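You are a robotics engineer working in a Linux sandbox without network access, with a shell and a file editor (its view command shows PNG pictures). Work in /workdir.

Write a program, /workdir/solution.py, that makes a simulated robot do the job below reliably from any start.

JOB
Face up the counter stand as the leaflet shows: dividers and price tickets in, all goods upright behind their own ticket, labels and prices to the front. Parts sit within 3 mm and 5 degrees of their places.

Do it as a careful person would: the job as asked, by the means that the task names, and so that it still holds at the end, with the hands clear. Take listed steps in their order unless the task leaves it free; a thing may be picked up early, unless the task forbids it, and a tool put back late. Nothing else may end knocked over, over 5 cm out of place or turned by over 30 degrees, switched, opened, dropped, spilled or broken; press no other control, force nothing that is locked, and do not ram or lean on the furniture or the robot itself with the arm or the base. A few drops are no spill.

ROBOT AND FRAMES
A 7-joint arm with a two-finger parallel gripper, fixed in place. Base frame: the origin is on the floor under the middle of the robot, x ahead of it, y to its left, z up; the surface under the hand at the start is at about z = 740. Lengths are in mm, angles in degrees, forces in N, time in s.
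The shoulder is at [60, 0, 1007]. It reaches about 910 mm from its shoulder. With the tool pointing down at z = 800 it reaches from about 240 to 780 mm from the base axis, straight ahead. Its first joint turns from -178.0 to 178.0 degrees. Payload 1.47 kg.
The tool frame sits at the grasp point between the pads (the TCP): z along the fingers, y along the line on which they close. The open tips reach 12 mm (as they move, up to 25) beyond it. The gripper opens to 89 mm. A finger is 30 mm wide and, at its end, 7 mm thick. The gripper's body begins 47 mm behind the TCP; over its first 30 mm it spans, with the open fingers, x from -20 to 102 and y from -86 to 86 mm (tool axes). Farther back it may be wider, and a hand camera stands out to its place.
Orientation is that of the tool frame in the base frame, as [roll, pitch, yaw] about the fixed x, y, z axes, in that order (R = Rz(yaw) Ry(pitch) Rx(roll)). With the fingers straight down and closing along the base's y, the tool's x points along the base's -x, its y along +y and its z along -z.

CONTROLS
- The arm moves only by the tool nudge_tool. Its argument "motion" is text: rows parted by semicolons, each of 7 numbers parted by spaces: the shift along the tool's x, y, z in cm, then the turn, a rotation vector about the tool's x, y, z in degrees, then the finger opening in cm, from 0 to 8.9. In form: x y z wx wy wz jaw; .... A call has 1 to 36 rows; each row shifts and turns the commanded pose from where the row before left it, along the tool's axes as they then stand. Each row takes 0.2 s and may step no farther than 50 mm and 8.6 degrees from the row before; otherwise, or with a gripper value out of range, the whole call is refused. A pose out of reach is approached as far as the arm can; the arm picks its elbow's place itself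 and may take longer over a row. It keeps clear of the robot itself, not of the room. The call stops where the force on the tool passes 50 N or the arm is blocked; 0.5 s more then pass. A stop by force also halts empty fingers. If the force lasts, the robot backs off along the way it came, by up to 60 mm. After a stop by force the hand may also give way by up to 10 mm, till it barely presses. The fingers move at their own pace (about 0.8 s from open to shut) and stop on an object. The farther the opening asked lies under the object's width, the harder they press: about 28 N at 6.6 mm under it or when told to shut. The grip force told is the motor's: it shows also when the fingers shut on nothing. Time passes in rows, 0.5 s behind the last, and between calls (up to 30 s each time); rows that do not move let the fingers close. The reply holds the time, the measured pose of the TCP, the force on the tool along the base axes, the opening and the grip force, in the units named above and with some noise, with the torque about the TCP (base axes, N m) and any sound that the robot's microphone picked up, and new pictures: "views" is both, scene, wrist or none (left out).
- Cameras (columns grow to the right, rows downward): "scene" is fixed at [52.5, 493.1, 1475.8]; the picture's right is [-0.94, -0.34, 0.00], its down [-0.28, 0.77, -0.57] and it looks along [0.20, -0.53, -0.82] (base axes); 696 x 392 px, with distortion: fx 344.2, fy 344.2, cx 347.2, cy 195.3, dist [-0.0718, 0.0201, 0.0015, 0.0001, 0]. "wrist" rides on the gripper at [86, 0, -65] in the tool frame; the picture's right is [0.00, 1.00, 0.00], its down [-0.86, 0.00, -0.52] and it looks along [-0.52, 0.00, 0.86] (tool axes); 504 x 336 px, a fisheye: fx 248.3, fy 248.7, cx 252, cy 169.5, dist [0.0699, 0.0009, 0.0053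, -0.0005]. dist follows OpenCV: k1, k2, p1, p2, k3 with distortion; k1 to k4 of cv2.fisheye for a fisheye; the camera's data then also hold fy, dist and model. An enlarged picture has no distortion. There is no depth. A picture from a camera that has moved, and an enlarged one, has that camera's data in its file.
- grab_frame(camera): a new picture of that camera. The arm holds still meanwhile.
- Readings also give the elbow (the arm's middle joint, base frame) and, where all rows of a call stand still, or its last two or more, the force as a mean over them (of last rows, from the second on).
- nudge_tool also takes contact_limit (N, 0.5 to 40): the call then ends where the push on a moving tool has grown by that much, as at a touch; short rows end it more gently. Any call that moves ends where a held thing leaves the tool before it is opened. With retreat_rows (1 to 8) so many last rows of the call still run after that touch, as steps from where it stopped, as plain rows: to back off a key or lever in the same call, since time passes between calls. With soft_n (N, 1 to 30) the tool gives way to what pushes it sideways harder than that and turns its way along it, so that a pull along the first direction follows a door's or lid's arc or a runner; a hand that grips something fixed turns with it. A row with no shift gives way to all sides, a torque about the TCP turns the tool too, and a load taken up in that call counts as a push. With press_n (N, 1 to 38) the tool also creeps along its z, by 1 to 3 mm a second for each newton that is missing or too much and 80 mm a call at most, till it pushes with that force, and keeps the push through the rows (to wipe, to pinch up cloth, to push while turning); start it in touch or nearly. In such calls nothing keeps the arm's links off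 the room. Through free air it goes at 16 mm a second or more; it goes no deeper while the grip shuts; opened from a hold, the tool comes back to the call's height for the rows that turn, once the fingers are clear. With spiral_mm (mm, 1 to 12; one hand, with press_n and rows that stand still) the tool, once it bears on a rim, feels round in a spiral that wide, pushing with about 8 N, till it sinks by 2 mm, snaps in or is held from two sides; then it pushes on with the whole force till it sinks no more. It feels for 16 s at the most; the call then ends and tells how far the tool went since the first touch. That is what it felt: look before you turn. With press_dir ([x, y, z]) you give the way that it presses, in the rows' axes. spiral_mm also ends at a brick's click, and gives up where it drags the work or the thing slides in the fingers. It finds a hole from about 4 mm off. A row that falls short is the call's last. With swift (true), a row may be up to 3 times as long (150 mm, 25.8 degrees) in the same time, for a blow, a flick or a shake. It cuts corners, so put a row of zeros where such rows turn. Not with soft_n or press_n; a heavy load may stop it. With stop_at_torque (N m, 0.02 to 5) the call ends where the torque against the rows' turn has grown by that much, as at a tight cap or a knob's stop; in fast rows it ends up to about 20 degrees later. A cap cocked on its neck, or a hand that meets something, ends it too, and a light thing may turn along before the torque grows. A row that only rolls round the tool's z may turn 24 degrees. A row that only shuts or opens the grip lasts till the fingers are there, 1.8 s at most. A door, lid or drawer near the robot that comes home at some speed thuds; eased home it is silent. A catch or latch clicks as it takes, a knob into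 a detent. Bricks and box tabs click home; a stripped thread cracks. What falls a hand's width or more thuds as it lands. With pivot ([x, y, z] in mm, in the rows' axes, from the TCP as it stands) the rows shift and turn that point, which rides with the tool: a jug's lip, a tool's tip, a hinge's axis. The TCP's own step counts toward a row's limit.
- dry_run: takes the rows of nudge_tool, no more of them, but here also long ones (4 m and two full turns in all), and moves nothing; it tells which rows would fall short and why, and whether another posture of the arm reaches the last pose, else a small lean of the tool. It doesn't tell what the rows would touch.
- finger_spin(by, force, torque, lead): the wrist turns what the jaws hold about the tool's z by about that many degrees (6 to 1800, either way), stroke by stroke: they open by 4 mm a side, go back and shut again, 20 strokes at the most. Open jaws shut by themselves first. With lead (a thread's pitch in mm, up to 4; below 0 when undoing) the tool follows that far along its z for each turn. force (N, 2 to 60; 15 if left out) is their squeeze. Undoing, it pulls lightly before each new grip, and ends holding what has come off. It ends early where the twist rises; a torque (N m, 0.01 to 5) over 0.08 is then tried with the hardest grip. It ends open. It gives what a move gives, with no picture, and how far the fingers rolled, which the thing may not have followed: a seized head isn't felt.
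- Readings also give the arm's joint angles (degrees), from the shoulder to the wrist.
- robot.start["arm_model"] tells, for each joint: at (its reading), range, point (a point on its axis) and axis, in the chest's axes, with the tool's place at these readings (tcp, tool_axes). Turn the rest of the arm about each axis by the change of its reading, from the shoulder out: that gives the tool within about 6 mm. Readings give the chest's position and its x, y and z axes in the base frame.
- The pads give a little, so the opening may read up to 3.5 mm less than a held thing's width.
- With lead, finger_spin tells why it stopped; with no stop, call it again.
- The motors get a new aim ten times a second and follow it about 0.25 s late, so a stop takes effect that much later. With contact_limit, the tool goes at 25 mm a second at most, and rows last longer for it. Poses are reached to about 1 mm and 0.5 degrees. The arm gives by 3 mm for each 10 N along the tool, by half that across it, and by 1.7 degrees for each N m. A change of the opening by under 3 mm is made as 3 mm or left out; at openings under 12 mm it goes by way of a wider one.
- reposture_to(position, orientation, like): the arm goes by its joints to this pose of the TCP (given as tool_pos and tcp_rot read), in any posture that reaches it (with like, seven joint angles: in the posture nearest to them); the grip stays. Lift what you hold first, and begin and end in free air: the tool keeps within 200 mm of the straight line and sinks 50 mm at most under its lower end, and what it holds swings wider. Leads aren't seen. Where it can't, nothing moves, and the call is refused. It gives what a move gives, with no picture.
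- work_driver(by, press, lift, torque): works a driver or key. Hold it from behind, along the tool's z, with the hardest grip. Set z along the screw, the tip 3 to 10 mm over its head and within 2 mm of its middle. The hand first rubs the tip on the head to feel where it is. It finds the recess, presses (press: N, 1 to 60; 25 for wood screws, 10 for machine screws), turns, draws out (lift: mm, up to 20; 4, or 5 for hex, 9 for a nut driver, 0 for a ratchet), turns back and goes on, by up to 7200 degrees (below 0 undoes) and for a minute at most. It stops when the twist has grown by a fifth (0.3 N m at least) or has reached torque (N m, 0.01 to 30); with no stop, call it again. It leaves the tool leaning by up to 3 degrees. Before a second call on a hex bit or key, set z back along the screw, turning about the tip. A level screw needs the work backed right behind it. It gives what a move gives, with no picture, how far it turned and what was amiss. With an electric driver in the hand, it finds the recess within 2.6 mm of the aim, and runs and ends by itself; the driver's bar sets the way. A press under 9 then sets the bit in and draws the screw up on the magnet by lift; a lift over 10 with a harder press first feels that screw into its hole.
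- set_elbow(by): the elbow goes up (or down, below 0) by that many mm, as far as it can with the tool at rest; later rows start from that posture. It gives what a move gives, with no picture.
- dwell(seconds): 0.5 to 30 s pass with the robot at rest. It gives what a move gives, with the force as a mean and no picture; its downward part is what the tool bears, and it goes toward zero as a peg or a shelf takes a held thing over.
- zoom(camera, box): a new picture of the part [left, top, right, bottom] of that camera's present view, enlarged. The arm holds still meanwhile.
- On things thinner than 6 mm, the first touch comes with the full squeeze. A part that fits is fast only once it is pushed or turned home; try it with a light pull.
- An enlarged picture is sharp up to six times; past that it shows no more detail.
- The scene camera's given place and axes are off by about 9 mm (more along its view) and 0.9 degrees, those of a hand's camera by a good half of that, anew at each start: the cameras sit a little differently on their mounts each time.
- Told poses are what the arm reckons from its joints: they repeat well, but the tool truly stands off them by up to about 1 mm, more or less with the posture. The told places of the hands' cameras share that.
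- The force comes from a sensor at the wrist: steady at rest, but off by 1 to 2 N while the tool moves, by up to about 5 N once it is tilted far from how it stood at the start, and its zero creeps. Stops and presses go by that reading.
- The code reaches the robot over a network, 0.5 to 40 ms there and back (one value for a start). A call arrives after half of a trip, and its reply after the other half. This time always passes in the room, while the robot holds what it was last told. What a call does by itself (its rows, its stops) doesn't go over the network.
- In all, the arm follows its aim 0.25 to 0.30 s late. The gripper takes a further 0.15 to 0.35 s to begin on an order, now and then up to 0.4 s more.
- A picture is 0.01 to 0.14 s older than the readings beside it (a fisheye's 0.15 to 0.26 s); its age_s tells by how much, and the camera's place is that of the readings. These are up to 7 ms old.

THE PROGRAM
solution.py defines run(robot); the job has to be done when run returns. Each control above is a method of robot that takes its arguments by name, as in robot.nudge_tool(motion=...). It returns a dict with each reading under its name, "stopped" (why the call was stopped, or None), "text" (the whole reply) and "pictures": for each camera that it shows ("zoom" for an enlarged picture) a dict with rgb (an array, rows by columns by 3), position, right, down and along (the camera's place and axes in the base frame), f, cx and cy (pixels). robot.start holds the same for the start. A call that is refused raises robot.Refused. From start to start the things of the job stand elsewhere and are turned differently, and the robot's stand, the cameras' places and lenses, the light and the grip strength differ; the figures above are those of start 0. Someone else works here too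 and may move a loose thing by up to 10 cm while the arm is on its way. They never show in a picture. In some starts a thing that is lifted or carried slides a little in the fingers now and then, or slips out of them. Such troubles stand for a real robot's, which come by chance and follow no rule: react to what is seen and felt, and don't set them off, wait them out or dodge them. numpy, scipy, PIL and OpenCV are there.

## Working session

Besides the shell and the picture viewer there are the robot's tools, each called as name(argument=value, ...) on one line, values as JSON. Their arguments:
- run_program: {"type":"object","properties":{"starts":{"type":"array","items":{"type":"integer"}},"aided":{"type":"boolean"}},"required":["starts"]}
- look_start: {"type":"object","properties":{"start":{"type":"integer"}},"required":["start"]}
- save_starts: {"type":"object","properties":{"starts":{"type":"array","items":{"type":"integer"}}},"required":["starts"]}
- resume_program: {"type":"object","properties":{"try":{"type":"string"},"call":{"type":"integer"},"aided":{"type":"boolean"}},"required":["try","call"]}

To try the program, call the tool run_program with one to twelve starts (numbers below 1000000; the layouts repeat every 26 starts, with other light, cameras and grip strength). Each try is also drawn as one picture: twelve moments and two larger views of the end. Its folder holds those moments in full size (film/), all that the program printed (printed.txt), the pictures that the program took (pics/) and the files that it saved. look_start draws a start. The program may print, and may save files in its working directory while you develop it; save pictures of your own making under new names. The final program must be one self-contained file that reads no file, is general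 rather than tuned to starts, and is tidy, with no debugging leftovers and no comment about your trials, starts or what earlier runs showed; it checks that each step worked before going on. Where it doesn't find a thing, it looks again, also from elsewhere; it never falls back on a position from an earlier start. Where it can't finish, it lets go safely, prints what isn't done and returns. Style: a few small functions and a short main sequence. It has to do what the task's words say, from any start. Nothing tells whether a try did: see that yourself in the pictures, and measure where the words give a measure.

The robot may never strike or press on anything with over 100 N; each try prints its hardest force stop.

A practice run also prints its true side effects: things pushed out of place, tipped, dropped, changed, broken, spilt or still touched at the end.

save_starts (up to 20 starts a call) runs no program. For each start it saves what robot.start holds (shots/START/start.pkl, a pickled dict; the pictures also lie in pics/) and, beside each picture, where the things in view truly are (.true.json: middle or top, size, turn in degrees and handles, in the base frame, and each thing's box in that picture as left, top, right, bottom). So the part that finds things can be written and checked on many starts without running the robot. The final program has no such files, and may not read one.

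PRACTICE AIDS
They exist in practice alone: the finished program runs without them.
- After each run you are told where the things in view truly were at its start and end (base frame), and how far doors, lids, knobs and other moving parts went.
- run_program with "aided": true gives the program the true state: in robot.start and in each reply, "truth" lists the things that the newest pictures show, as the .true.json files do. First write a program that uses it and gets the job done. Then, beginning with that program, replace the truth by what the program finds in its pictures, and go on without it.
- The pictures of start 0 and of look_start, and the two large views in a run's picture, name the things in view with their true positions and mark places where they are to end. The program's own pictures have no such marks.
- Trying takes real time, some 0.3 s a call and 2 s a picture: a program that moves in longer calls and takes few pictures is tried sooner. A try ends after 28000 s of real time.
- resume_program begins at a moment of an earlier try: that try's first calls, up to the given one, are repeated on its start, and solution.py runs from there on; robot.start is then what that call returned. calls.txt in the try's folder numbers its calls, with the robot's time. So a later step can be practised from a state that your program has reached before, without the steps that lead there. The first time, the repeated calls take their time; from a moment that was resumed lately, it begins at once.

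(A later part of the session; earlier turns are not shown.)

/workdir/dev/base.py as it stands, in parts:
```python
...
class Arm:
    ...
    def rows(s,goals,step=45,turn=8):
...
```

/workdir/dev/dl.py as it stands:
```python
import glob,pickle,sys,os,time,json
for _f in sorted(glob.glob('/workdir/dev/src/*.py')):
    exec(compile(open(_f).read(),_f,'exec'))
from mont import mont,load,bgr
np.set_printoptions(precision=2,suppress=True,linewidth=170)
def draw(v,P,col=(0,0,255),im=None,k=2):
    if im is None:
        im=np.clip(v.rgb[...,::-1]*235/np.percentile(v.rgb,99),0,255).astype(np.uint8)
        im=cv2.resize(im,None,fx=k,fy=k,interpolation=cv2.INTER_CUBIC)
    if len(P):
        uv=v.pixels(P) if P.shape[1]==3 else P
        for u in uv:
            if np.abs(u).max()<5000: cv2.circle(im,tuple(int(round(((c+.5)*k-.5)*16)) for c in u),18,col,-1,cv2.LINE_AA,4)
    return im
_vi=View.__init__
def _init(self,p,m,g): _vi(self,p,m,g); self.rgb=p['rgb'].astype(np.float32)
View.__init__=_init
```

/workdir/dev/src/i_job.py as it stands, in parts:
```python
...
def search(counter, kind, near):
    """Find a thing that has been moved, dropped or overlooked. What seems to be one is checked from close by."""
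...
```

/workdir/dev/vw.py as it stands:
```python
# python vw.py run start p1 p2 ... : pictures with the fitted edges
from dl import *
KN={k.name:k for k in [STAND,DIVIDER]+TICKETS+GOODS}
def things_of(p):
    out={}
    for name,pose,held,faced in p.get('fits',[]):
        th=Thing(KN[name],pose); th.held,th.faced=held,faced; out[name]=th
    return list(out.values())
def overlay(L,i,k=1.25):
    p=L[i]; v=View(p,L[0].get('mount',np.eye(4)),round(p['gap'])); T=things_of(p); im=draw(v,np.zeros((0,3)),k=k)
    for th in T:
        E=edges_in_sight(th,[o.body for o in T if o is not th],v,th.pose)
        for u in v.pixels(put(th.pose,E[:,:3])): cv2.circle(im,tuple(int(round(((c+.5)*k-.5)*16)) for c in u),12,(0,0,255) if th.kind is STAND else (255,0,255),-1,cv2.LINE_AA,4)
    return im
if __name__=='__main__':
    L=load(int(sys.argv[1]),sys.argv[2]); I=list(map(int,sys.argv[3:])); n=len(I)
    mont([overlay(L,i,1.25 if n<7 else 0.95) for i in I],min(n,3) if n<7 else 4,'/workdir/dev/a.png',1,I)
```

```bash
cd /workdir/dev; sed -n '/SURVEY/,/not seen under/p' ../runs/032_start61/log.txt | sed 's/  */ /g' | cut -c1-150; python vw.py 32 61 18 19 20 23 26 29
```

```text
 66 #49 p13 SURVEY 16
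 98 #52 p14 measure divider True 0.51 err [-0. 0.3 0.3] yaw 0.4 tilt 0.0/0
 98 #52 p14 PLAN divider 1 direct lean 10 side 90 tipz 52
 106 #58 p15 measure divider True 0.74 0.70 err [ 0.5 -0.3 0.3] yaw 0.2 tilt 0.0/0
 111 #60 p15 lower 0.0 off [-0.4 -0.1 -0.4] [-0.1 -0. -0. ] F [ 0.2 0.1 -0.2] 
 114 #62 p16 held 0.81 gap 3.9 slid [ 0.5 0.8 0.3 0. 0.8 -0.1] err [ 0.2 0.7 -0.9] yaw 0.5 tilt 0.9/0
 117 #65 p17 held 0.80 gap 3.9 slid [ 0.2 0.5 1.3 -0.1 0.4 -0.3] err [ 0.1 0.1 -1. ] yaw -0.2 tilt 0.4/0
 123 #71 p18 held 0.84 gap 3.9 slid [ 0.8 0.2 0.1 -0.3 -0.5 -0.5] err [ 0.1 -0.3 -0.2] yaw 0.6 tilt 1.9/2
 123 #71 p18 stand 0.93 err [-0.8 -0.1 0.4] yaw 0.2 tilt 0.1/0
 130 #73 p18 lower 0.0 off [-0.2 -0.6 0.3] [ 0. 0. -0.1] F [ 0.1 0.4 -0.5] 
 130 #74 p19 held 0.58 gap 3.9 slid [-1. -0.3 13.3 -0.5 -5.5 -0.4] err [ -1.4 -2.2 -11.8] yaw 0.2 tilt 2.0/3
 130 #74 p19 stand 0.77 err [-0.6 -0. 0.4] yaw 0.2 tilt 0.1/0
 131 #75 p19 lower 32.4 off [ 7.1 -0.1 -31.8] [ 0.2 -1.2 -0. ] F [-2.1 -3.1 -0.7] stopped in row 3: the force on the tool changed by as much a
 131 #75 p19 !! leave the divider met something on its way in 
 137 #79 p20 held 0.61 gap 3.9 slid [-0.8 -0.8 12.7 0. -6. 0.2] err [ -2.2 -1.2 -11.9] yaw -0.1 tilt 2.3/8
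 137 #79 p20 stand 0.93 err [-0.8 -0.1 0.4] yaw 0.2 tilt 0.1/0
 140 #80 p20 lower 34.8 off [ 11.8 -0.2 -32.8] [0.1 0.9 0.4] F [-0.1 -0.2 0.5] stopped in row 14: the force on the tool changed by as much 
 140 #80 p20 !! leave the divider met something on its way in 
 145 #84 p21 held 0.54 gap 3.9 slid [-0.4 -0.6 11.8 -0. -6.5 0.2] err [ -1.9 -1.7 -10.9] yaw 0.3 tilt 2.3/9
 145 #84 p21 stand 0.93 err [-0.7 -0.4 0.4] yaw 0.2 tilt 0.1/0
 148 #85 p21 lower 35.1 off [ 11.1 -0.4 -33.3] [-0.1 0.7 -0.2] F [-0.1 -0.1 1. ] stopped in row 14: the force on the tool changed by as much 
 148 #85 p21 !! leave the divider met something on its way in 
 153 #89 p22 held 0.54 gap 3.9 slid [-0.1 -0.6 10.9 -0.1 -7. 0.3] err [ -1.3 -1.7 -10.1] yaw 0.2 tilt 2.5/9
 153 #89 p22 stand 0.97 err [-0.7 -0.2 0.4] yaw 0.2 tilt 0.1/0
 156 #90 p22 lower 36.0 off [ 12.9 -0.4 -33.6] [0. 0.5 0. ] F [0.2 0.4 0.6] stopped in row 13: the force on the tool changed by as much 
 156 #90 p22 !! leave the divider met something on its way in 
 160 #93 p23 held 0.27 gap 3.9 slid [-7.7 -0.9 31. 0.3 -4. 0.3] err [ -2.1 -0.7 -31.6] yaw 0.2 tilt 6.0/10
 171 #100 p23 lower 0.0 off [ 0.8 0.2 -0.2] [-0.1 -0.2 -0. ] F [ 0.2 0.1 -0.6] 
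 174 #102 p23 PUT_BACK None
 178 #106 p24 measure divider False 0.37 err [-0.2 0.4 -7.7] yaw 0.2 tilt 0.0/7
 184 #110 p25 measure divider True 0.66 err [ 4.6 1.5 -7.6] yaw -4.9 tilt 0.0/7
 184 #110 p25 PLAN divider 1 direct lean 10 side 90 tipz 52
 194 #117 p26 measure divider False 0.42 err [ 4.6 1.5 -7.6] yaw -4.9 tilt 0.0/7
 194 #117 p26 !! take the divider is not seen under the hand 0.42
```

View /workdir/dev/a.png

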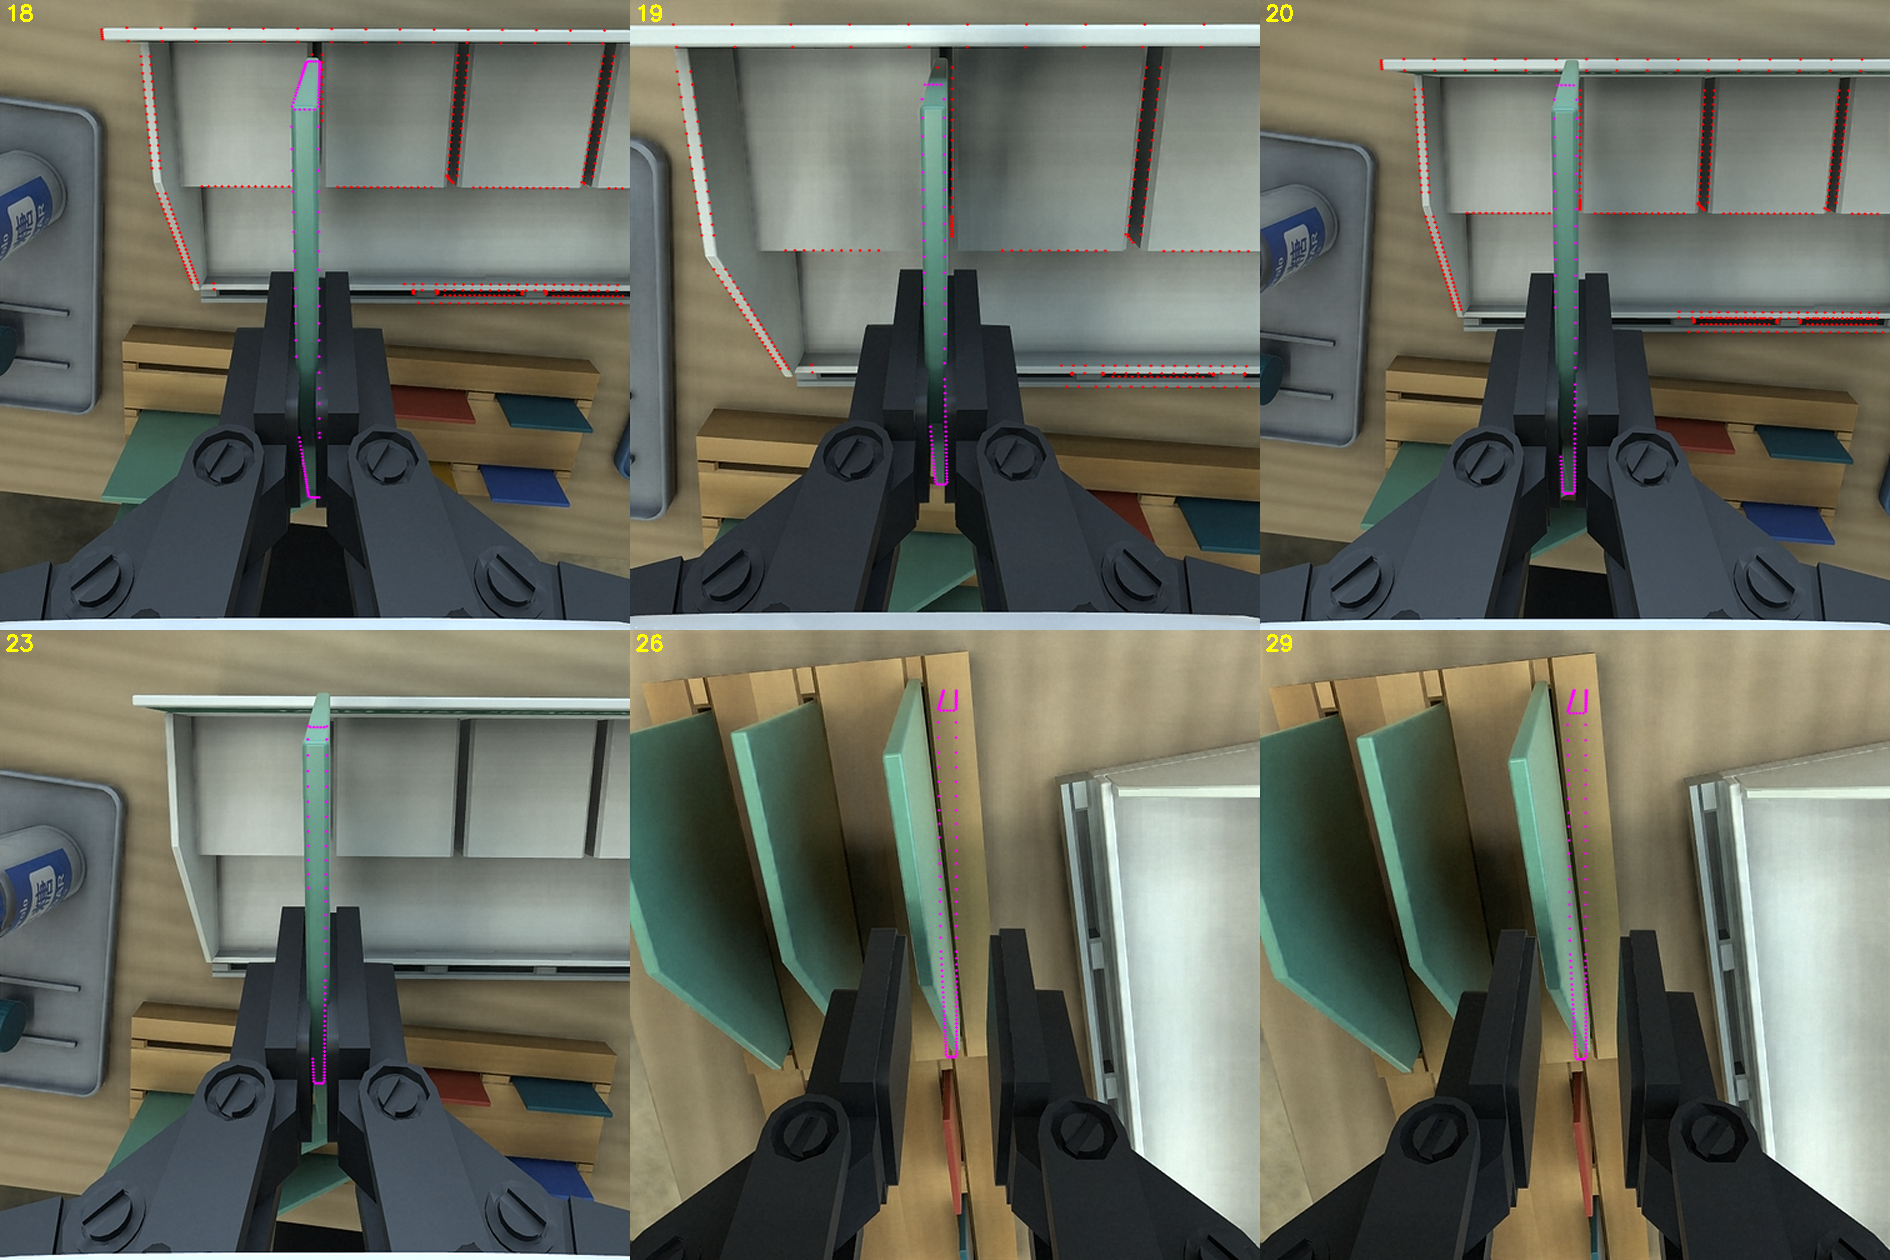

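```bash
cd /workdir; python - <<'E'
import re,glob
import numpy as np
for f in sorted(glob.glob('runs/02[2-9]*/log.txt')+glob.glob('runs/03[02]*/log.txt')):
    plan=None; rows=[]
    def flush():
        if plan and rows and ('divider' in plan or 'ticket' in plan):
            r=np.array(rows)
            if r[:,1].max()>2.8 and r[:,1].min()>-2.5: print(f.split('/')[1],plan,' '.join(f'[{a:.0f} {b:.0f} {c:.1f} {d:.1f}/{e:.0f}]' for a,b,c,d,e in r[1:5]))
    for l in open(f):
        if 'PLAN' in l: flush(); plan=re.sub(' direct| tipz.*','',l.split('PLAN')[1].strip()); rows=[]
        m=re.search(r'held .*slid \[(.*?)\] err \[(.*?)\] yaw \S+ tilt (\S+)/(\S+)',l)
        if m: s=list(map(float,m[1].split())); e=list(map(float,m[2].split())); rows.append((s[0],np.hypot(s[0],s[2])*np.sign(s[2])+e[2],s[4],float(m[3]),float(m[4])))
    flush()
E
```

```text
022_start27 vinegar ticket lean 0 side 90 [-0 -1 0.2 0.4/0] [-0 3 0.3 0.2/0] [-0 3 1.5 1.2/0] [0 3 0.4 1.1/1]
023_start27 divider 2 lean 0 side -90 [-1 10 1.1 1.7/0] [1 10 2.9 1.5/5] [1 9 -1.3 7.3/6] [0 10 2.5 1.3/2]
023_start27 divider 3 lean 0 side 90 [0 -1 0.4 0.6/0] [-0 3 1.9 4.3/4] [-1 3 1.5 2.7/3]
023_start27 vinegar ticket lean 0 side 90 [0 0 -0.4 0.3/0] [1 5 -1.1 0.7/0] [1 6 -1.4 1.0/1]
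023_start30 divider 1 lean 0 side -90 [-0 1 0.1 0.4/0] [0 6 -2.2 5.3/6] [0 6 -2.4 3.2/3]
023_start30 salt ticket lean 0 side -90 [0 0 -0.3 0.4/0] [0 1 -0.2 0.4/0] [1 3 -1.2 1.3/1]
024_start27 divider 2 lean 0 side -90 [-0 -0 0.4 0.4/0] [1 5 -2.3 5.7/6] [1 5 -2.2 2.9/3]
024_start30 divider 1 lean 0 side -90 [0 1 0.1 0.2/0] [1 5 -1.2 4.2/4] [1 4 -0.9 2.4/3]
024_start30 salt ticket lean 0 side -90 [-0 0 -0.1 0.1/0] [-0 4 -0.4 0.4/1] [-0 4 -1.3 0.9/0]
029_start27 divider 1 lean 0 side -90 [1 0 0.8 0.4/0] [2 16 -4.8 8.5/9] [2 19 -4.2 2.2/4]
029_start30 divider 2 lean 0 side -90 [-0 17 0.1 0.5/0]
029_start30 divider 2 lean 0 side -90 [1 1 -0.3 0.4/0] [2 6 -2.3 4.9/5] [1 6 -1.9 2.6/3]
030_start31 divider 2 lean 0 side 90 [-0 0 0.2 0.4/0] [-1 4 1.7 4.7/4] [-1 4 2.0 3.4/3]
030_start33 divider 2 lean 0 side 90 [0 -1 0.6 0.3/0] [-0 6 2.5 5.0/4] [-0 6 1.2 1.5/2]
030_start33 vinegar ticket lean 0 side 90 [-0 6 0.8 0.6/1] [-1 6 0.7 0.2/0] [-1 6 0.0 0.7/0]
032_start52 divider 1 lean 0 side 90 [-1 0 0.2 0.4/0] [-1 -0 0.7 3.6/3] [-1 6 1.5 3.5/4]
032_start52 divider 3 lean 0 side 90 [-0 -0 0.3 0.3/0] [-0 4 1.8 4.5/4] [0 3 1.2 2.5/2]
032_start53 divider 1 lean 0 side -90 [0 -0 0.3 0.9/0] [0 3 -1.5 4.9/6] [1 4 -2.0 3.7/5]
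032_start61 soy sauce ticket lean 0 side -90 [-0 0 1.0 0.6/0] [-0 3 0.3 0.7/1] [-0 4 0.8 0.6/0]
032_start62 vinegar ticket lean 0 side 90 [1 -1 -0.3 0.4/0] [0 3 -0.6 0.4/0] [0 4 -0.3 0.4/0]
```

```bash
cd /workdir/dev; awk '{split($3,a,"p"); if (a[2]>=253 && a[2]<=263) print}' ../runs/032_start61/log.txt | sed 's/  */ /g' | cut -c1-150 | grep -v stand; python vw.py 32 61 254 261 348 ; cat t_plan.py
```

```text
 1727 #1200 p254 measure vinegar bottle True 0.89 err [-0.2 -0.4 -0.2] yaw 1.3 tilt 0.1/0
 1727 #1200 p254 measure vinegar bottle True 0.77 faced err [-0.2 -0.4 -0.1] yaw -55.9 tilt 0.1/0
 1727 #1200 p254 SITS front vinegar bottle False [ -0.2 0.5 0.1 -0. 0. -57.1]
 1727 #1200 p254 PLAN front vinegar bottle direct lean 0 side -60 tipz 120
 1732 #1203 p255 measure vinegar bottle True 0.71 0.73 faced err [-0.1 -0.1 -0. ] yaw -56.2 tilt 0.1/0
 1737 #1205 p255 lower 0.0 off [0. 0.3 0.4] [-0. 0. -0.2] F [ 0.8 -0.2 0.4] 
 1740 #1207 p256 held 0.76 gap 29.7 slid [ 0.3 0.2 -0.4 0.3 -0.1 -0.6] err [-0.3 -0.2 0.1] yaw -55.4 tilt 0.3/0
 1744 #1210 p257 held 0.83 gap 29.7 slid [ 0.3 -0.1 0.2 0.1 -0. -0.1] err [-0.7 -0.3 -0.1] yaw -55.9 tilt 0.1/0
 1756 #1218 p258 held 0.78 gap 29.7 slid [ 0.4 -0.2 5.4 0.2 -0.4 -0. ] err [-0.3 0.4 0.7] yaw -56.6 tilt 0.4/0
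 1764 #1220 p258 lower 0.0 off [0.9 0. 0.6] [-0. -0. -0.2] F [ 0.7 -0.5 -2.5] 
 1764 #1221 p259 held 0.73 gap 29.7 slid [ 0.6 -0.2 5.4 0.2 -0.3 -0.4] err [-0.1 -0.7 1.3] yaw -56.2 tilt 0.2/1
 1768 #1223 p259 lower 0.0 off [-0.7 -0.6 -3.2] [-0. 0. 0.1] F [ 0.2 -1. 2.9] 
 1785 #1235 p261 measure vinegar bottle True 0.87 err [-0.6 0.1 -0.2] yaw -56.8 tilt 0.1/0
 1785 #1235 p261 measure vinegar bottle True 0.80 faced err [-0.7 0.5 -0.1] yaw 1.5 tilt 0.1/0
 1785 #1235 p261 SITS front vinegar bottle False [-0.6 0.4 0.1 -0. -0. 58.2]
 1785 #1235 p261 PLAN front vinegar bottle direct lean 0 side 60 tipz 120
 1796 #1242 p262 measure vinegar bottle True 0.78 0.76 faced err [-0.2 0.3 -0. ] yaw 0.4 tilt 0.1/0
 1801 #1244 p262 lower 0.0 off [-0.2 0.1 -0.1] [-0.1 -0. -0. ] F [ 0.8 -0.5 0.5] 
 1803 #1246 p263 held 0.93 gap 29.7 slid [ 0.7 -0. 0. 0.3 -0.1 0.7] err [-0.1 0.6 0.1] yaw -0.3 tilt 0.2/0
# offline planner check on true layouts
from t_find import *
class R: Refused=Exception
def counter_for(s):
    r=R(); r.start=pickle.load(open(f'/workdir/shots/{s}/start.pkl','rb')); return Counter(r)
def setup(T,c):
    c.stand.pose=true_thing(STAND,match(STAND,T)[0]).pose; c.things=[c.stand]
    for k,n in KINDS[1:]:
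        for t in match(k,T):
            th=true_thing(k,t)
            if not th.upright: th.pose=th.pose@turn(Z,180*(th.pose[2,1]<0))
            c.things.append(th)
if __name__=='__main__':
  for r,s in SETS[int(sys.argv[1])::2]:
    T=truths(load(r,s)); c=counter_for(0); setup(T,c); o=f'{s}:'; t0=time.time()
    for place in PLACES:
        goal=c.stand.pose@place.pose
        for _ in range(3):
            th=min((t for t in c.of_kind(place.kind) if t.place in (None,place)),key=lambda t:np.linalg.norm(t.middle-goal[:3,3])+500*(not t.upright))
            try: m=plan(c,th,place)
            except Trouble: o+=' FAIL('+place.name+')'; th.pose=goal; th.place=place; break
            g=goal if m.place else m.goal; G=[Grip(m.grip,m.width,0)]
            a,b=awkwardness(c,th,th.pose,G)[0],awkwardness(c,th,g,G)[0]
            o+=f' {"" if m.place else "S"}{np.degrees(np.arccos(-m.grip[2,2])):.0f}:{a:.0f}+{b:.0f}'
            if isinstance(th.kind,Good) and th.upright: c.spots.append(th.pose[:3,3])
            th.pose=g; th.place=m.place
            if m.place: break
    print(o,f'{time.time()-t0:.0f}s',flush=True)
```

View /workdir/dev/a.png

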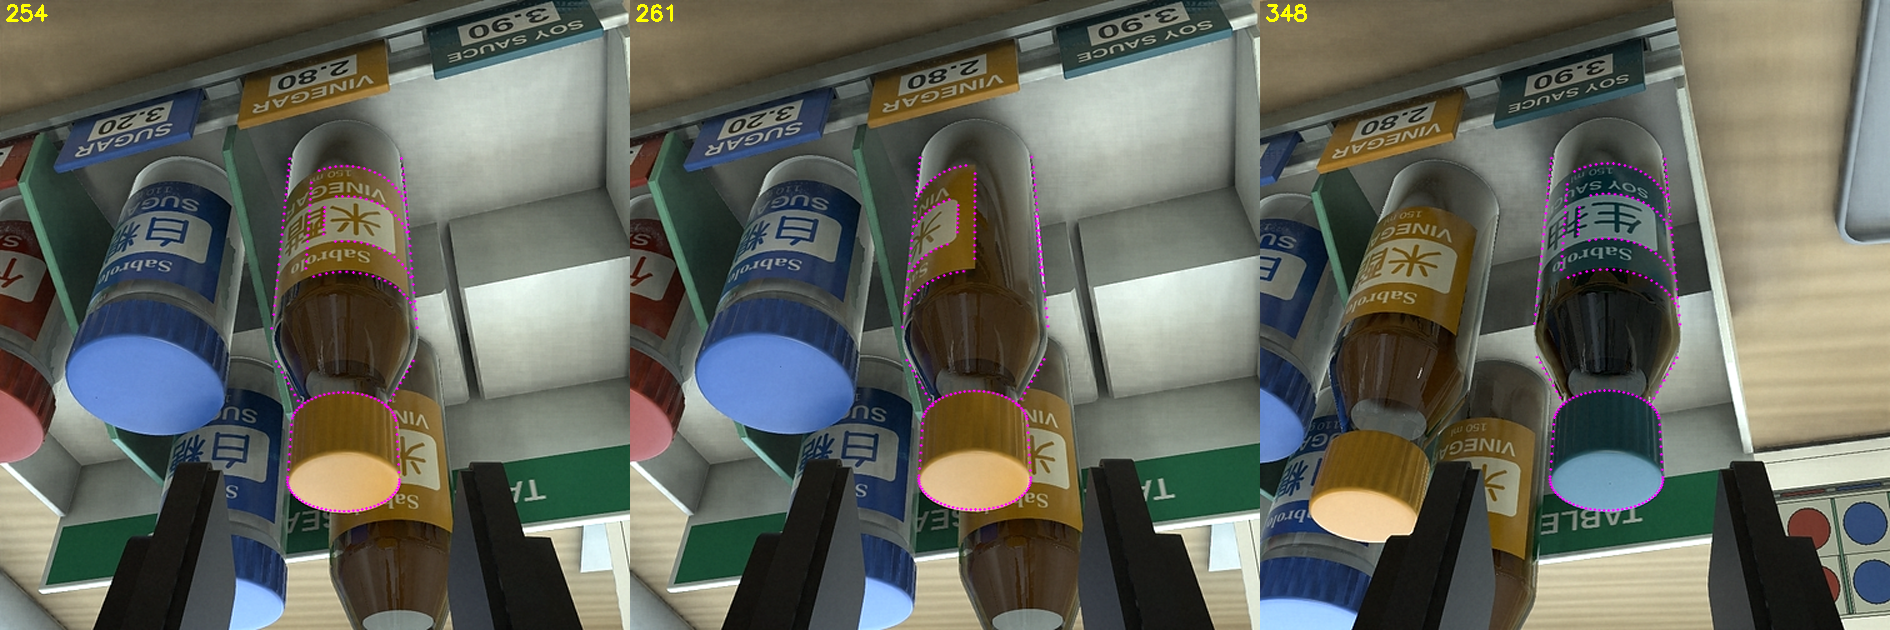

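```bash
cd /workdir/dev; wc -l src/*.py; cat src/a_geom.py src/b_view.py
```

```text
  158 src/a_geom.py
  185 src/b_view.py
  197 src/c_arm.py
  196 src/d_kinds.py
  194 src/e_find.py
  119 src/f_move.py
   88 src/g_survey.py
  211 src/h_hand.py
  132 src/i_job.py
 1480 total
import collections
import contextlib
import dataclasses
import functools
import itertools

import cv2
import numpy as np
from scipy import ndimage, optimize, spatial
from scipy.spatial.transform import Rotation

# ---------------------------------------------------------------- geometry

X, Y, Z = np.eye(3)
inverse = np.linalg.inv


def unit(v):
    v = np.asarray(v, float)
    return v / np.maximum(np.linalg.norm(v, axis=-1, keepdims=True), 1e-9)


def frame(origin=(0, 0, 0), axes=None):
    pose = np.eye(4)
    pose[:3, 3] = origin
    if axes is not None:
        pose[:3, :3] = axes
    return pose


def turn(axis, degrees):
    return frame(axes=cv2.Rodrigues(np.radians(degrees) * np.asarray(axis, float))[0])


def flat(x, y, z, yaw):
    return frame((x, y, z)) @ turn(Z, yaw)


def small(step):
    """The pose for a shift (mm) and a rotation vector (degrees)."""
    return frame(step[:3], cv2.Rodrigues(np.radians(step[3:6]))[0])


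def step_between(a, b):
    """The shift and rotation vector, in the axes of pose a, that lead to pose b."""
    change = inverse(a) @ b
    return np.r_[change[:3, 3], Rotation.from_matrix(change[:3, :3]).as_rotvec(degrees=True)]


def apart(a, b):
    """Distance (mm) and angle (degrees) between two poses."""
    step = step_between(a, b)
    return np.linalg.norm(step[:3]), np.linalg.norm(step[3:])


def put(pose, points):
    """Points given in a pose's axes, in the axes that the pose is given in."""
    return np.asarray(points, float) @ pose[:3, :3].T + pose[:3, 3]


def put_each(poses, points):
    return points @ poses[:, :3, :3].transpose(0, 2, 1) + poses[:, None, :3, 3]


def heading(vector):
    return np.degrees(np.arctan2(vector[1], vector[0]))


def toward(degrees):
    angle = np.radians(degrees)
    return np.stack([np.cos(angle), np.sin(angle), 0 * angle], -1)


def wrap(degrees):
    return (degrees + 180) % 360 - 180


def grid(*axes):
    return np.stack(np.meshgrid(*axes, indexing="ij"), -1).reshape(-1, len(axes)).astype(float)


def row_of_points(a, b, *extras):
    """Rows for points from a to b: the place, the direction from a to b, and the extras."""
    a, b = np.asarray(a, float), np.asarray(b, float)
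    length = np.linalg.norm(b - a)
    count = int(np.clip(length ** 0.7, 1 if length < 2.7 else 5, 24))
    points = a + np.outer((np.arange(count) + 0.75) / (count + 0.5), b - a)
    return np.c_[points, np.tile(np.concatenate([unit(b - a), *extras]), (count, 1))]


class Solid:
    """A convex body, given by its corners."""

    def __init__(self, corners):
        hull = spatial.ConvexHull(np.asarray(corners, float))
        self.triangles = hull.points[hull.simplices]
        self.planes = np.unique(hull.equations.round(5), axis=0)
        self.hull = hull

    def rims(self):
        """Rows for points along the edges: place, direction, and the normals of the two faces that meet."""
        rows, normals = [], self.hull.equations[:, :3]
        for face, (corners, neighbours) in enumerate(zip(self.triangles, self.hull.neighbors)):
            for k, other in enumerate(neighbours):
                if other > face and normals[face] @ normals[other] < 0.9999:
                    rows.append(row_of_points(corners[k - 1], corners[k - 2], normals[face], normals[other]))
        return np.concatenate(rows)

    @functools.cache
    def skin(self, spacing):
        """Points spread over the surface."""
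        points = []
        for corners in self.triangles:
            steps = int(np.ptp(corners, axis=0).max() / spacing * 1.5) + 1
            mix = grid(range(steps + 1), range(steps + 1)) / steps
            points.append(np.c_[mix, 1 - mix.sum(1)][mix.sum(1) < 1.001] @ corners)
        points = np.concatenate([self.triangles.reshape(-1, 3)] + points)
        return points[np.unique((points / spacing).round(), axis=0, return_index=True)[1]]

    def depth(self, points):
        """How far the points lie outside of the body (below zero: inside)."""
        return (points @ self.planes[:, :3].T + self.planes[:, 3]).max(-1)

    def hides(self, points, eye, grow):
        """Whether the body, grown by a margin, stands between each point and the eye."""
        start = points @ self.planes[:, :3].T + self.planes[:, 3] - grow
        end = self.planes[:, :3] @ eye + self.planes[:, 3] - grow
        cross = start / np.where(np.abs(start - end) < 1e-9, 1e-9, start - end)
        enter = np.where((start > 0) & (end <= 0), cross, 0).max(1)
        leave = np.where((start <= 0) & (end > 0), cross, 1).min(1)
        return (enter < leave) & ~((start > 0) & (end > 0)).any(1)


def box(xs, ys, zs):
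    return Solid(grid(xs, ys, zs))


def slab(xs, outline):
    """A prism along x with an outline of (y, z) corners."""
    return Solid([(x, y, z) for x in xs for y, z in outline])


def lathe(outline, step=20):
    """A convex body of revolution about z with an outline of (radius, z) corners."""
    return Solid([r * way + z * Z for r, z in outline for way in toward(np.arange(0, 360, step))])


def clearance(points, bodies):
    """For each set of points, its least distance (up to 40 mm) from the (pose, solids) bodies."""
    least = np.full(points.shape[:-1], 40.0)
    for pose, solids in bodies:
        local = put(inverse(pose), points)
        corners = np.concatenate([solid.triangles.reshape(-1, 3) for solid in solids])
        near = ((local > corners.min(0) - 40) & (local < corners.max(0) + 40)).all(-1)
        for solid in solids if near.any() else ():
            least[near] = np.minimum(least[near], solid.depth(local[near]))
    return least.min(-1)
# ---------------------------------------------------------------- pictures

CAMERA = frame((86.2, -0.2, -64.4), np.c_[Y, unit((-0.8558, 0, -0.5173)), unit((-0.5173, 0, 0.8558))])


class View:
    """A picture of the hand's camera. `told` is the camera's pose as the robot reports it."""

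    def __init__(self, picture, mount, gap):
        rgb = picture["rgb"].astype(np.float32)
        self.log = np.log(cv2.GaussianBlur(rgb, (0, 0), 0.7) + 0.06 * rgb.mean() + 1)
        self.size = np.array(rgb.shape[1::-1])
        self.f = np.array([picture["f"], picture.get("fy", picture["f"])])
        self.centre = np.array([picture["cx"], picture["cy"]])
        self.dist = picture.get("dist")
        axes = Rotation.from_matrix(np.c_[picture["right"], picture["down"], picture["along"]])
        self.told = frame(picture["position"], axes.as_matrix())
        self.tool = self.told @ inverse(CAMERA)
        self.camera = self.told @ mount
        self.gap = gap

    @property
    def eye(self):
        return self.camera[:3, 3]

    def standing_out(self):
        """For each pixel, from 0 to 1, how much it differs from its wider surroundings."""
        around = cv2.medianBlur(np.clip(self.log * 45, 0, 255).astype(np.uint8), 2 * int(min(self.f[0] / 7, 120)) + 1)
        return np.clip(np.linalg.norm(self.log - around / 45, axis=2) / 0.25, 0, 1)

    def pixels(self, points, camera=None):
        local = put(inverse(self.camera if camera is None else camera), points)
        if self.dist is None:
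            return local[..., :2] / np.maximum(local[..., 2:], 1e-3) * self.f + self.centre
        radius = np.linalg.norm(local[..., :2], axis=-1, keepdims=True) + 1e-9
        angle = np.minimum(np.arctan2(radius, local[..., 2:]), 1.6)
        bent = angle * np.polyval([*self.dist[::-1], 1], angle ** 2)
        return local[..., :2] / radius * bent * self.f + self.centre

    def inside(self, pixels, border=2):
        return ((pixels >= border) & (pixels <= self.size - 1 - border)).all(-1)

    def px_per_mm(self, points):
        return self.f[0] / np.linalg.norm(points - self.eye, axis=-1)


def sample(image, pixels):
    """The image's values at an array of pixel positions."""
    rows = pixels.reshape(-1, 2).astype(np.float32)
    padded = np.zeros((-(-len(rows) // 1024) * 1024 or 1024, 2), np.float32)
    padded[:len(rows)] = rows
    values = cv2.remap(image, padded.reshape(-1, 1024, 2), None, cv2.INTER_LINEAR,
                       borderMode=cv2.BORDER_REPLICATE)
    return values.reshape(len(padded), -1)[:len(rows)].reshape(pixels.shape[:-1] + image.shape[2:])


def hidden(points, eye, bodies, grow):
    """Which points are out of sight behind any of the (pose, solids) bodies."""
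    near = points + unit(eye - points) * 0.7
    out = np.zeros(len(points), bool)
    for pose, solids in bodies:
        back = inverse(pose)
        local, local_eye = put(back, near), put(back, eye)
        for solid in solids:
            out |= solid.hides(local, local_eye, grow)
    return out


# ---------------------------------------------------------------- fitting models to edges
# An edge point is a row of 12 numbers: its place, the edge's direction, a direction across the edge,
# and how the colour changes that way (zeros where any change will do).

ANY, LIGHTER, DARKER = np.zeros(3), np.ones(3), -np.ones(3)


def edge(a, b, across, change):
    return row_of_points(a, b, across, unit(change))


def outline(solid, eye, change, creases=True):
    """The edges that a convex solid shows; `change` is the colour's change outward at its silhouette."""
    rims = solid.rims
    first, second = ((unit(eye - rims[:, :3]) * rims[:, k:k + 3]).sum(1) > 0.07 for k in (6, 9))
    sharp = creases & ((rims[:, 6:9] * rims[:, 9:]).sum(1) < 0.7)
    rows = np.c_[rims[:, :6], unit(rims[:, 6:9] + rims[:, 9:]), np.outer(first != second, unit(change))]
    return rows[(first != second) | (first & sharp)]


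def mirrored(edges):
    return np.r_[edges, edges * np.r_[np.tile([-1, 1, 1], 3), np.ones(3)]]


def edge_strength(view, pixels, normal, offsets, change):
    """How strongly the picture shows each edge at offsets (pixels) along its normal."""
    line = pixels[:, None] + offsets[..., None] * normal[:, None]
    along = normal[:, None, ::-1] * (1, -1)
    half = np.maximum(offsets[:, 1] - offsets[:, 0], 1.0)[:, None, None] * normal[:, None]
    slope = np.mean([sample(view.log, line + half + k * along) - sample(view.log, line - half + k * along)
                     for k in (-3, -1, 1, 3)], 0)
    signed = np.where(change.any(1)[:, None], (slope * change[:, None]).sum(2), np.inf)
    return np.minimum(2 * signed, np.linalg.norm(slope, axis=2)) * view.inside(line, 3)


def probe(view, edges, pose, nudged, reach, count=41):
    """Look across the edges, `reach` mm each way.

    Returns for each edge point the offsets looked at (mm), the edge's strength there,
    and how far the edge shifts when the pose changes to each of the nudged ones."""
    points = put(pose, edges[:, :3])
    pixels, scale = view.pixels(points), view.px_per_mm(points)[:, None]
    normal = unit(view.pixels(put(pose, edges[:, :3] + 0.2 * edges[:, 3:6])) - pixels)[:, ::-1] * (1, -1)
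    across = view.pixels(put(pose, edges[:, :3] + 0.2 * edges[:, 6:9])) - pixels
    normal *= np.where((normal * across).sum(1) < 0, -1, 1)[:, None]
    offsets = np.maximum(reach, 2.7 / scale) * np.linspace(-1, 1, count)
    shifts = ((view.pixels(put_each(nudged, edges[:, :3])) - pixels) * normal).sum(2).T / scale
    return offsets, edge_strength(view, pixels, normal, offsets * scale, edges[:, 9:]), shifts


def merits(offsets, strength, shifts):
    """For each edge point and each of its shifts, how well the picture shows an edge there."""
    merit = ndimage.maximum_filter1d(np.sqrt(np.clip(strength - 0.03, 0, 0.3)), 3, axis=1)
    merit = np.pad(ndimage.gaussian_filter1d(merit, 1.0, axis=1), ((0, 0), (1, 1)), "mean")
    index = (shifts / offsets[:, -1:] + 1) * (offsets.shape[1] // 2) + 1.5
    return np.take_along_axis(merit, np.clip(index, 0, offsets.shape[1] + 1).astype(int), 1)


def vote(offsets, strength, slopes, spread, reach):
    """Of many steps tried, the one that lays the most edges on edges of the picture."""
    sizes = np.minimum(spread, 0.8 * reach / (np.percentile(np.abs(slopes), 80, axis=0) + 1e-6))
    tries = np.random.default_rng(0).uniform(-1, 1, (5000, len(sizes)))
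    some = slice(None, None, len(slopes) // 400 + 1)
    merit = merits(offsets[some], strength[some], slopes[some] @ (tries * sizes).T).mean(0)
    return sizes * tries[(merit * (1 - 0.1 * (tries ** 2).mean(1))).argmax()]


def peaks(offsets, strength):
    """The offset of the likeliest edge in each row, and a weight from 0 to 1."""
    inner = strength[:, 1:-1]
    tops = (inner >= strength[:, :-2]) & (inner > strength[:, 2:]) & (inner > 0.04)
    merit = tops * np.sqrt(np.abs(inner)) * (1 - 0.5 * np.linspace(-1, 1, inner.shape[1]) ** 2)
    rows, best = np.arange(len(inner)), merit.argmax(1) + 1
    before, here, after = (strength[rows, best + k] for k in (-1, 0, 1))
    between = np.clip(0.5 * (before - after) / np.minimum(before + after - 2 * here, -1e-6), -0.5, 0.5)
    return offsets[rows, best] + between * offsets[:, -1] / 20, np.clip(here / 0.2, 0, 1) * tops.any(1)


def settle(miss, weight, slopes, state, spread, scale):
    """The step that best takes up the misses (mm), and what is left of them. Outliers count for little.

    Blur makes all things look a little thicker or thinner, which is solved for on the side."""
    slopes, state, spread = np.c_[slopes, scale], np.r_[state, 0], np.r_[spread, 2]
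    trust = min(1.0, 100 / max(weight.sum(), 1)) / np.maximum(scale, 0.3) ** 2
    step = np.zeros(len(state))
    for _ in range(6):
        pull = trust * weight / (1 + ((miss - slopes @ step) / scale) ** 2)
        normal = slopes.T @ (slopes * pull[:, None]) + np.diag((spread / 2) ** -2.0)
        step = np.linalg.solve(normal, slopes.T @ (pull * miss) - state / (spread / 2) ** 2)
    return step[:-1], miss - slopes @ step


def align(edges_in, views, poses_for, spread, reach):
    """Fit unknowns, each within about its spread, so that a model's edges lie on those of the pictures.

    poses_for(unknowns) gives the model's pose for each view and edges_in(view, pose) its edges in sight.
    The first three unknowns are a shift. Returns them all, and the support: the share of the edges
    that bear the shift out, along its worst axis."""
    spread, state = np.asarray(spread, float), np.zeros(len(spread))
    for reach in [r for r in (reach, reach / 2.5) if r > 2.5] + [2.5, 1.5, 1.0, 0.8]:
        nudged = np.array([poses_for(state + 0.01 * d) for d in np.eye(len(state))])
        probes = [probe(view, edges, pose, nudged[:, i], reach)
                  for i, (view, pose) in enumerate(zip(views, poses_for(state)))
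                  if len(edges := edges_in(view, pose))]
        if sum(len(found[0]) for found in probes) < 12:
            return state, 0.0
        offsets, strength, shifts = map(np.concatenate, zip(*probes))
        miss, weight = peaks(offsets, strength)
        if reach > 2.5:
            state = state + vote(offsets, strength, shifts / 0.01, spread, reach)
        else:
            step, miss = settle(miss, weight, shifts / 0.01, state, spread, offsets[:, -1] / 4)
            state = state + step
    found = (weight > 0.25) & (np.abs(miss) < offsets[:, -1] * 0.45)
    bearing = (shifts[:, :3 if spread[2] > 2.9 else 2] / 0.01) ** 2 + 6 / len(found)
    return state, (found @ bearing / bearing.sum(0)).min()
```

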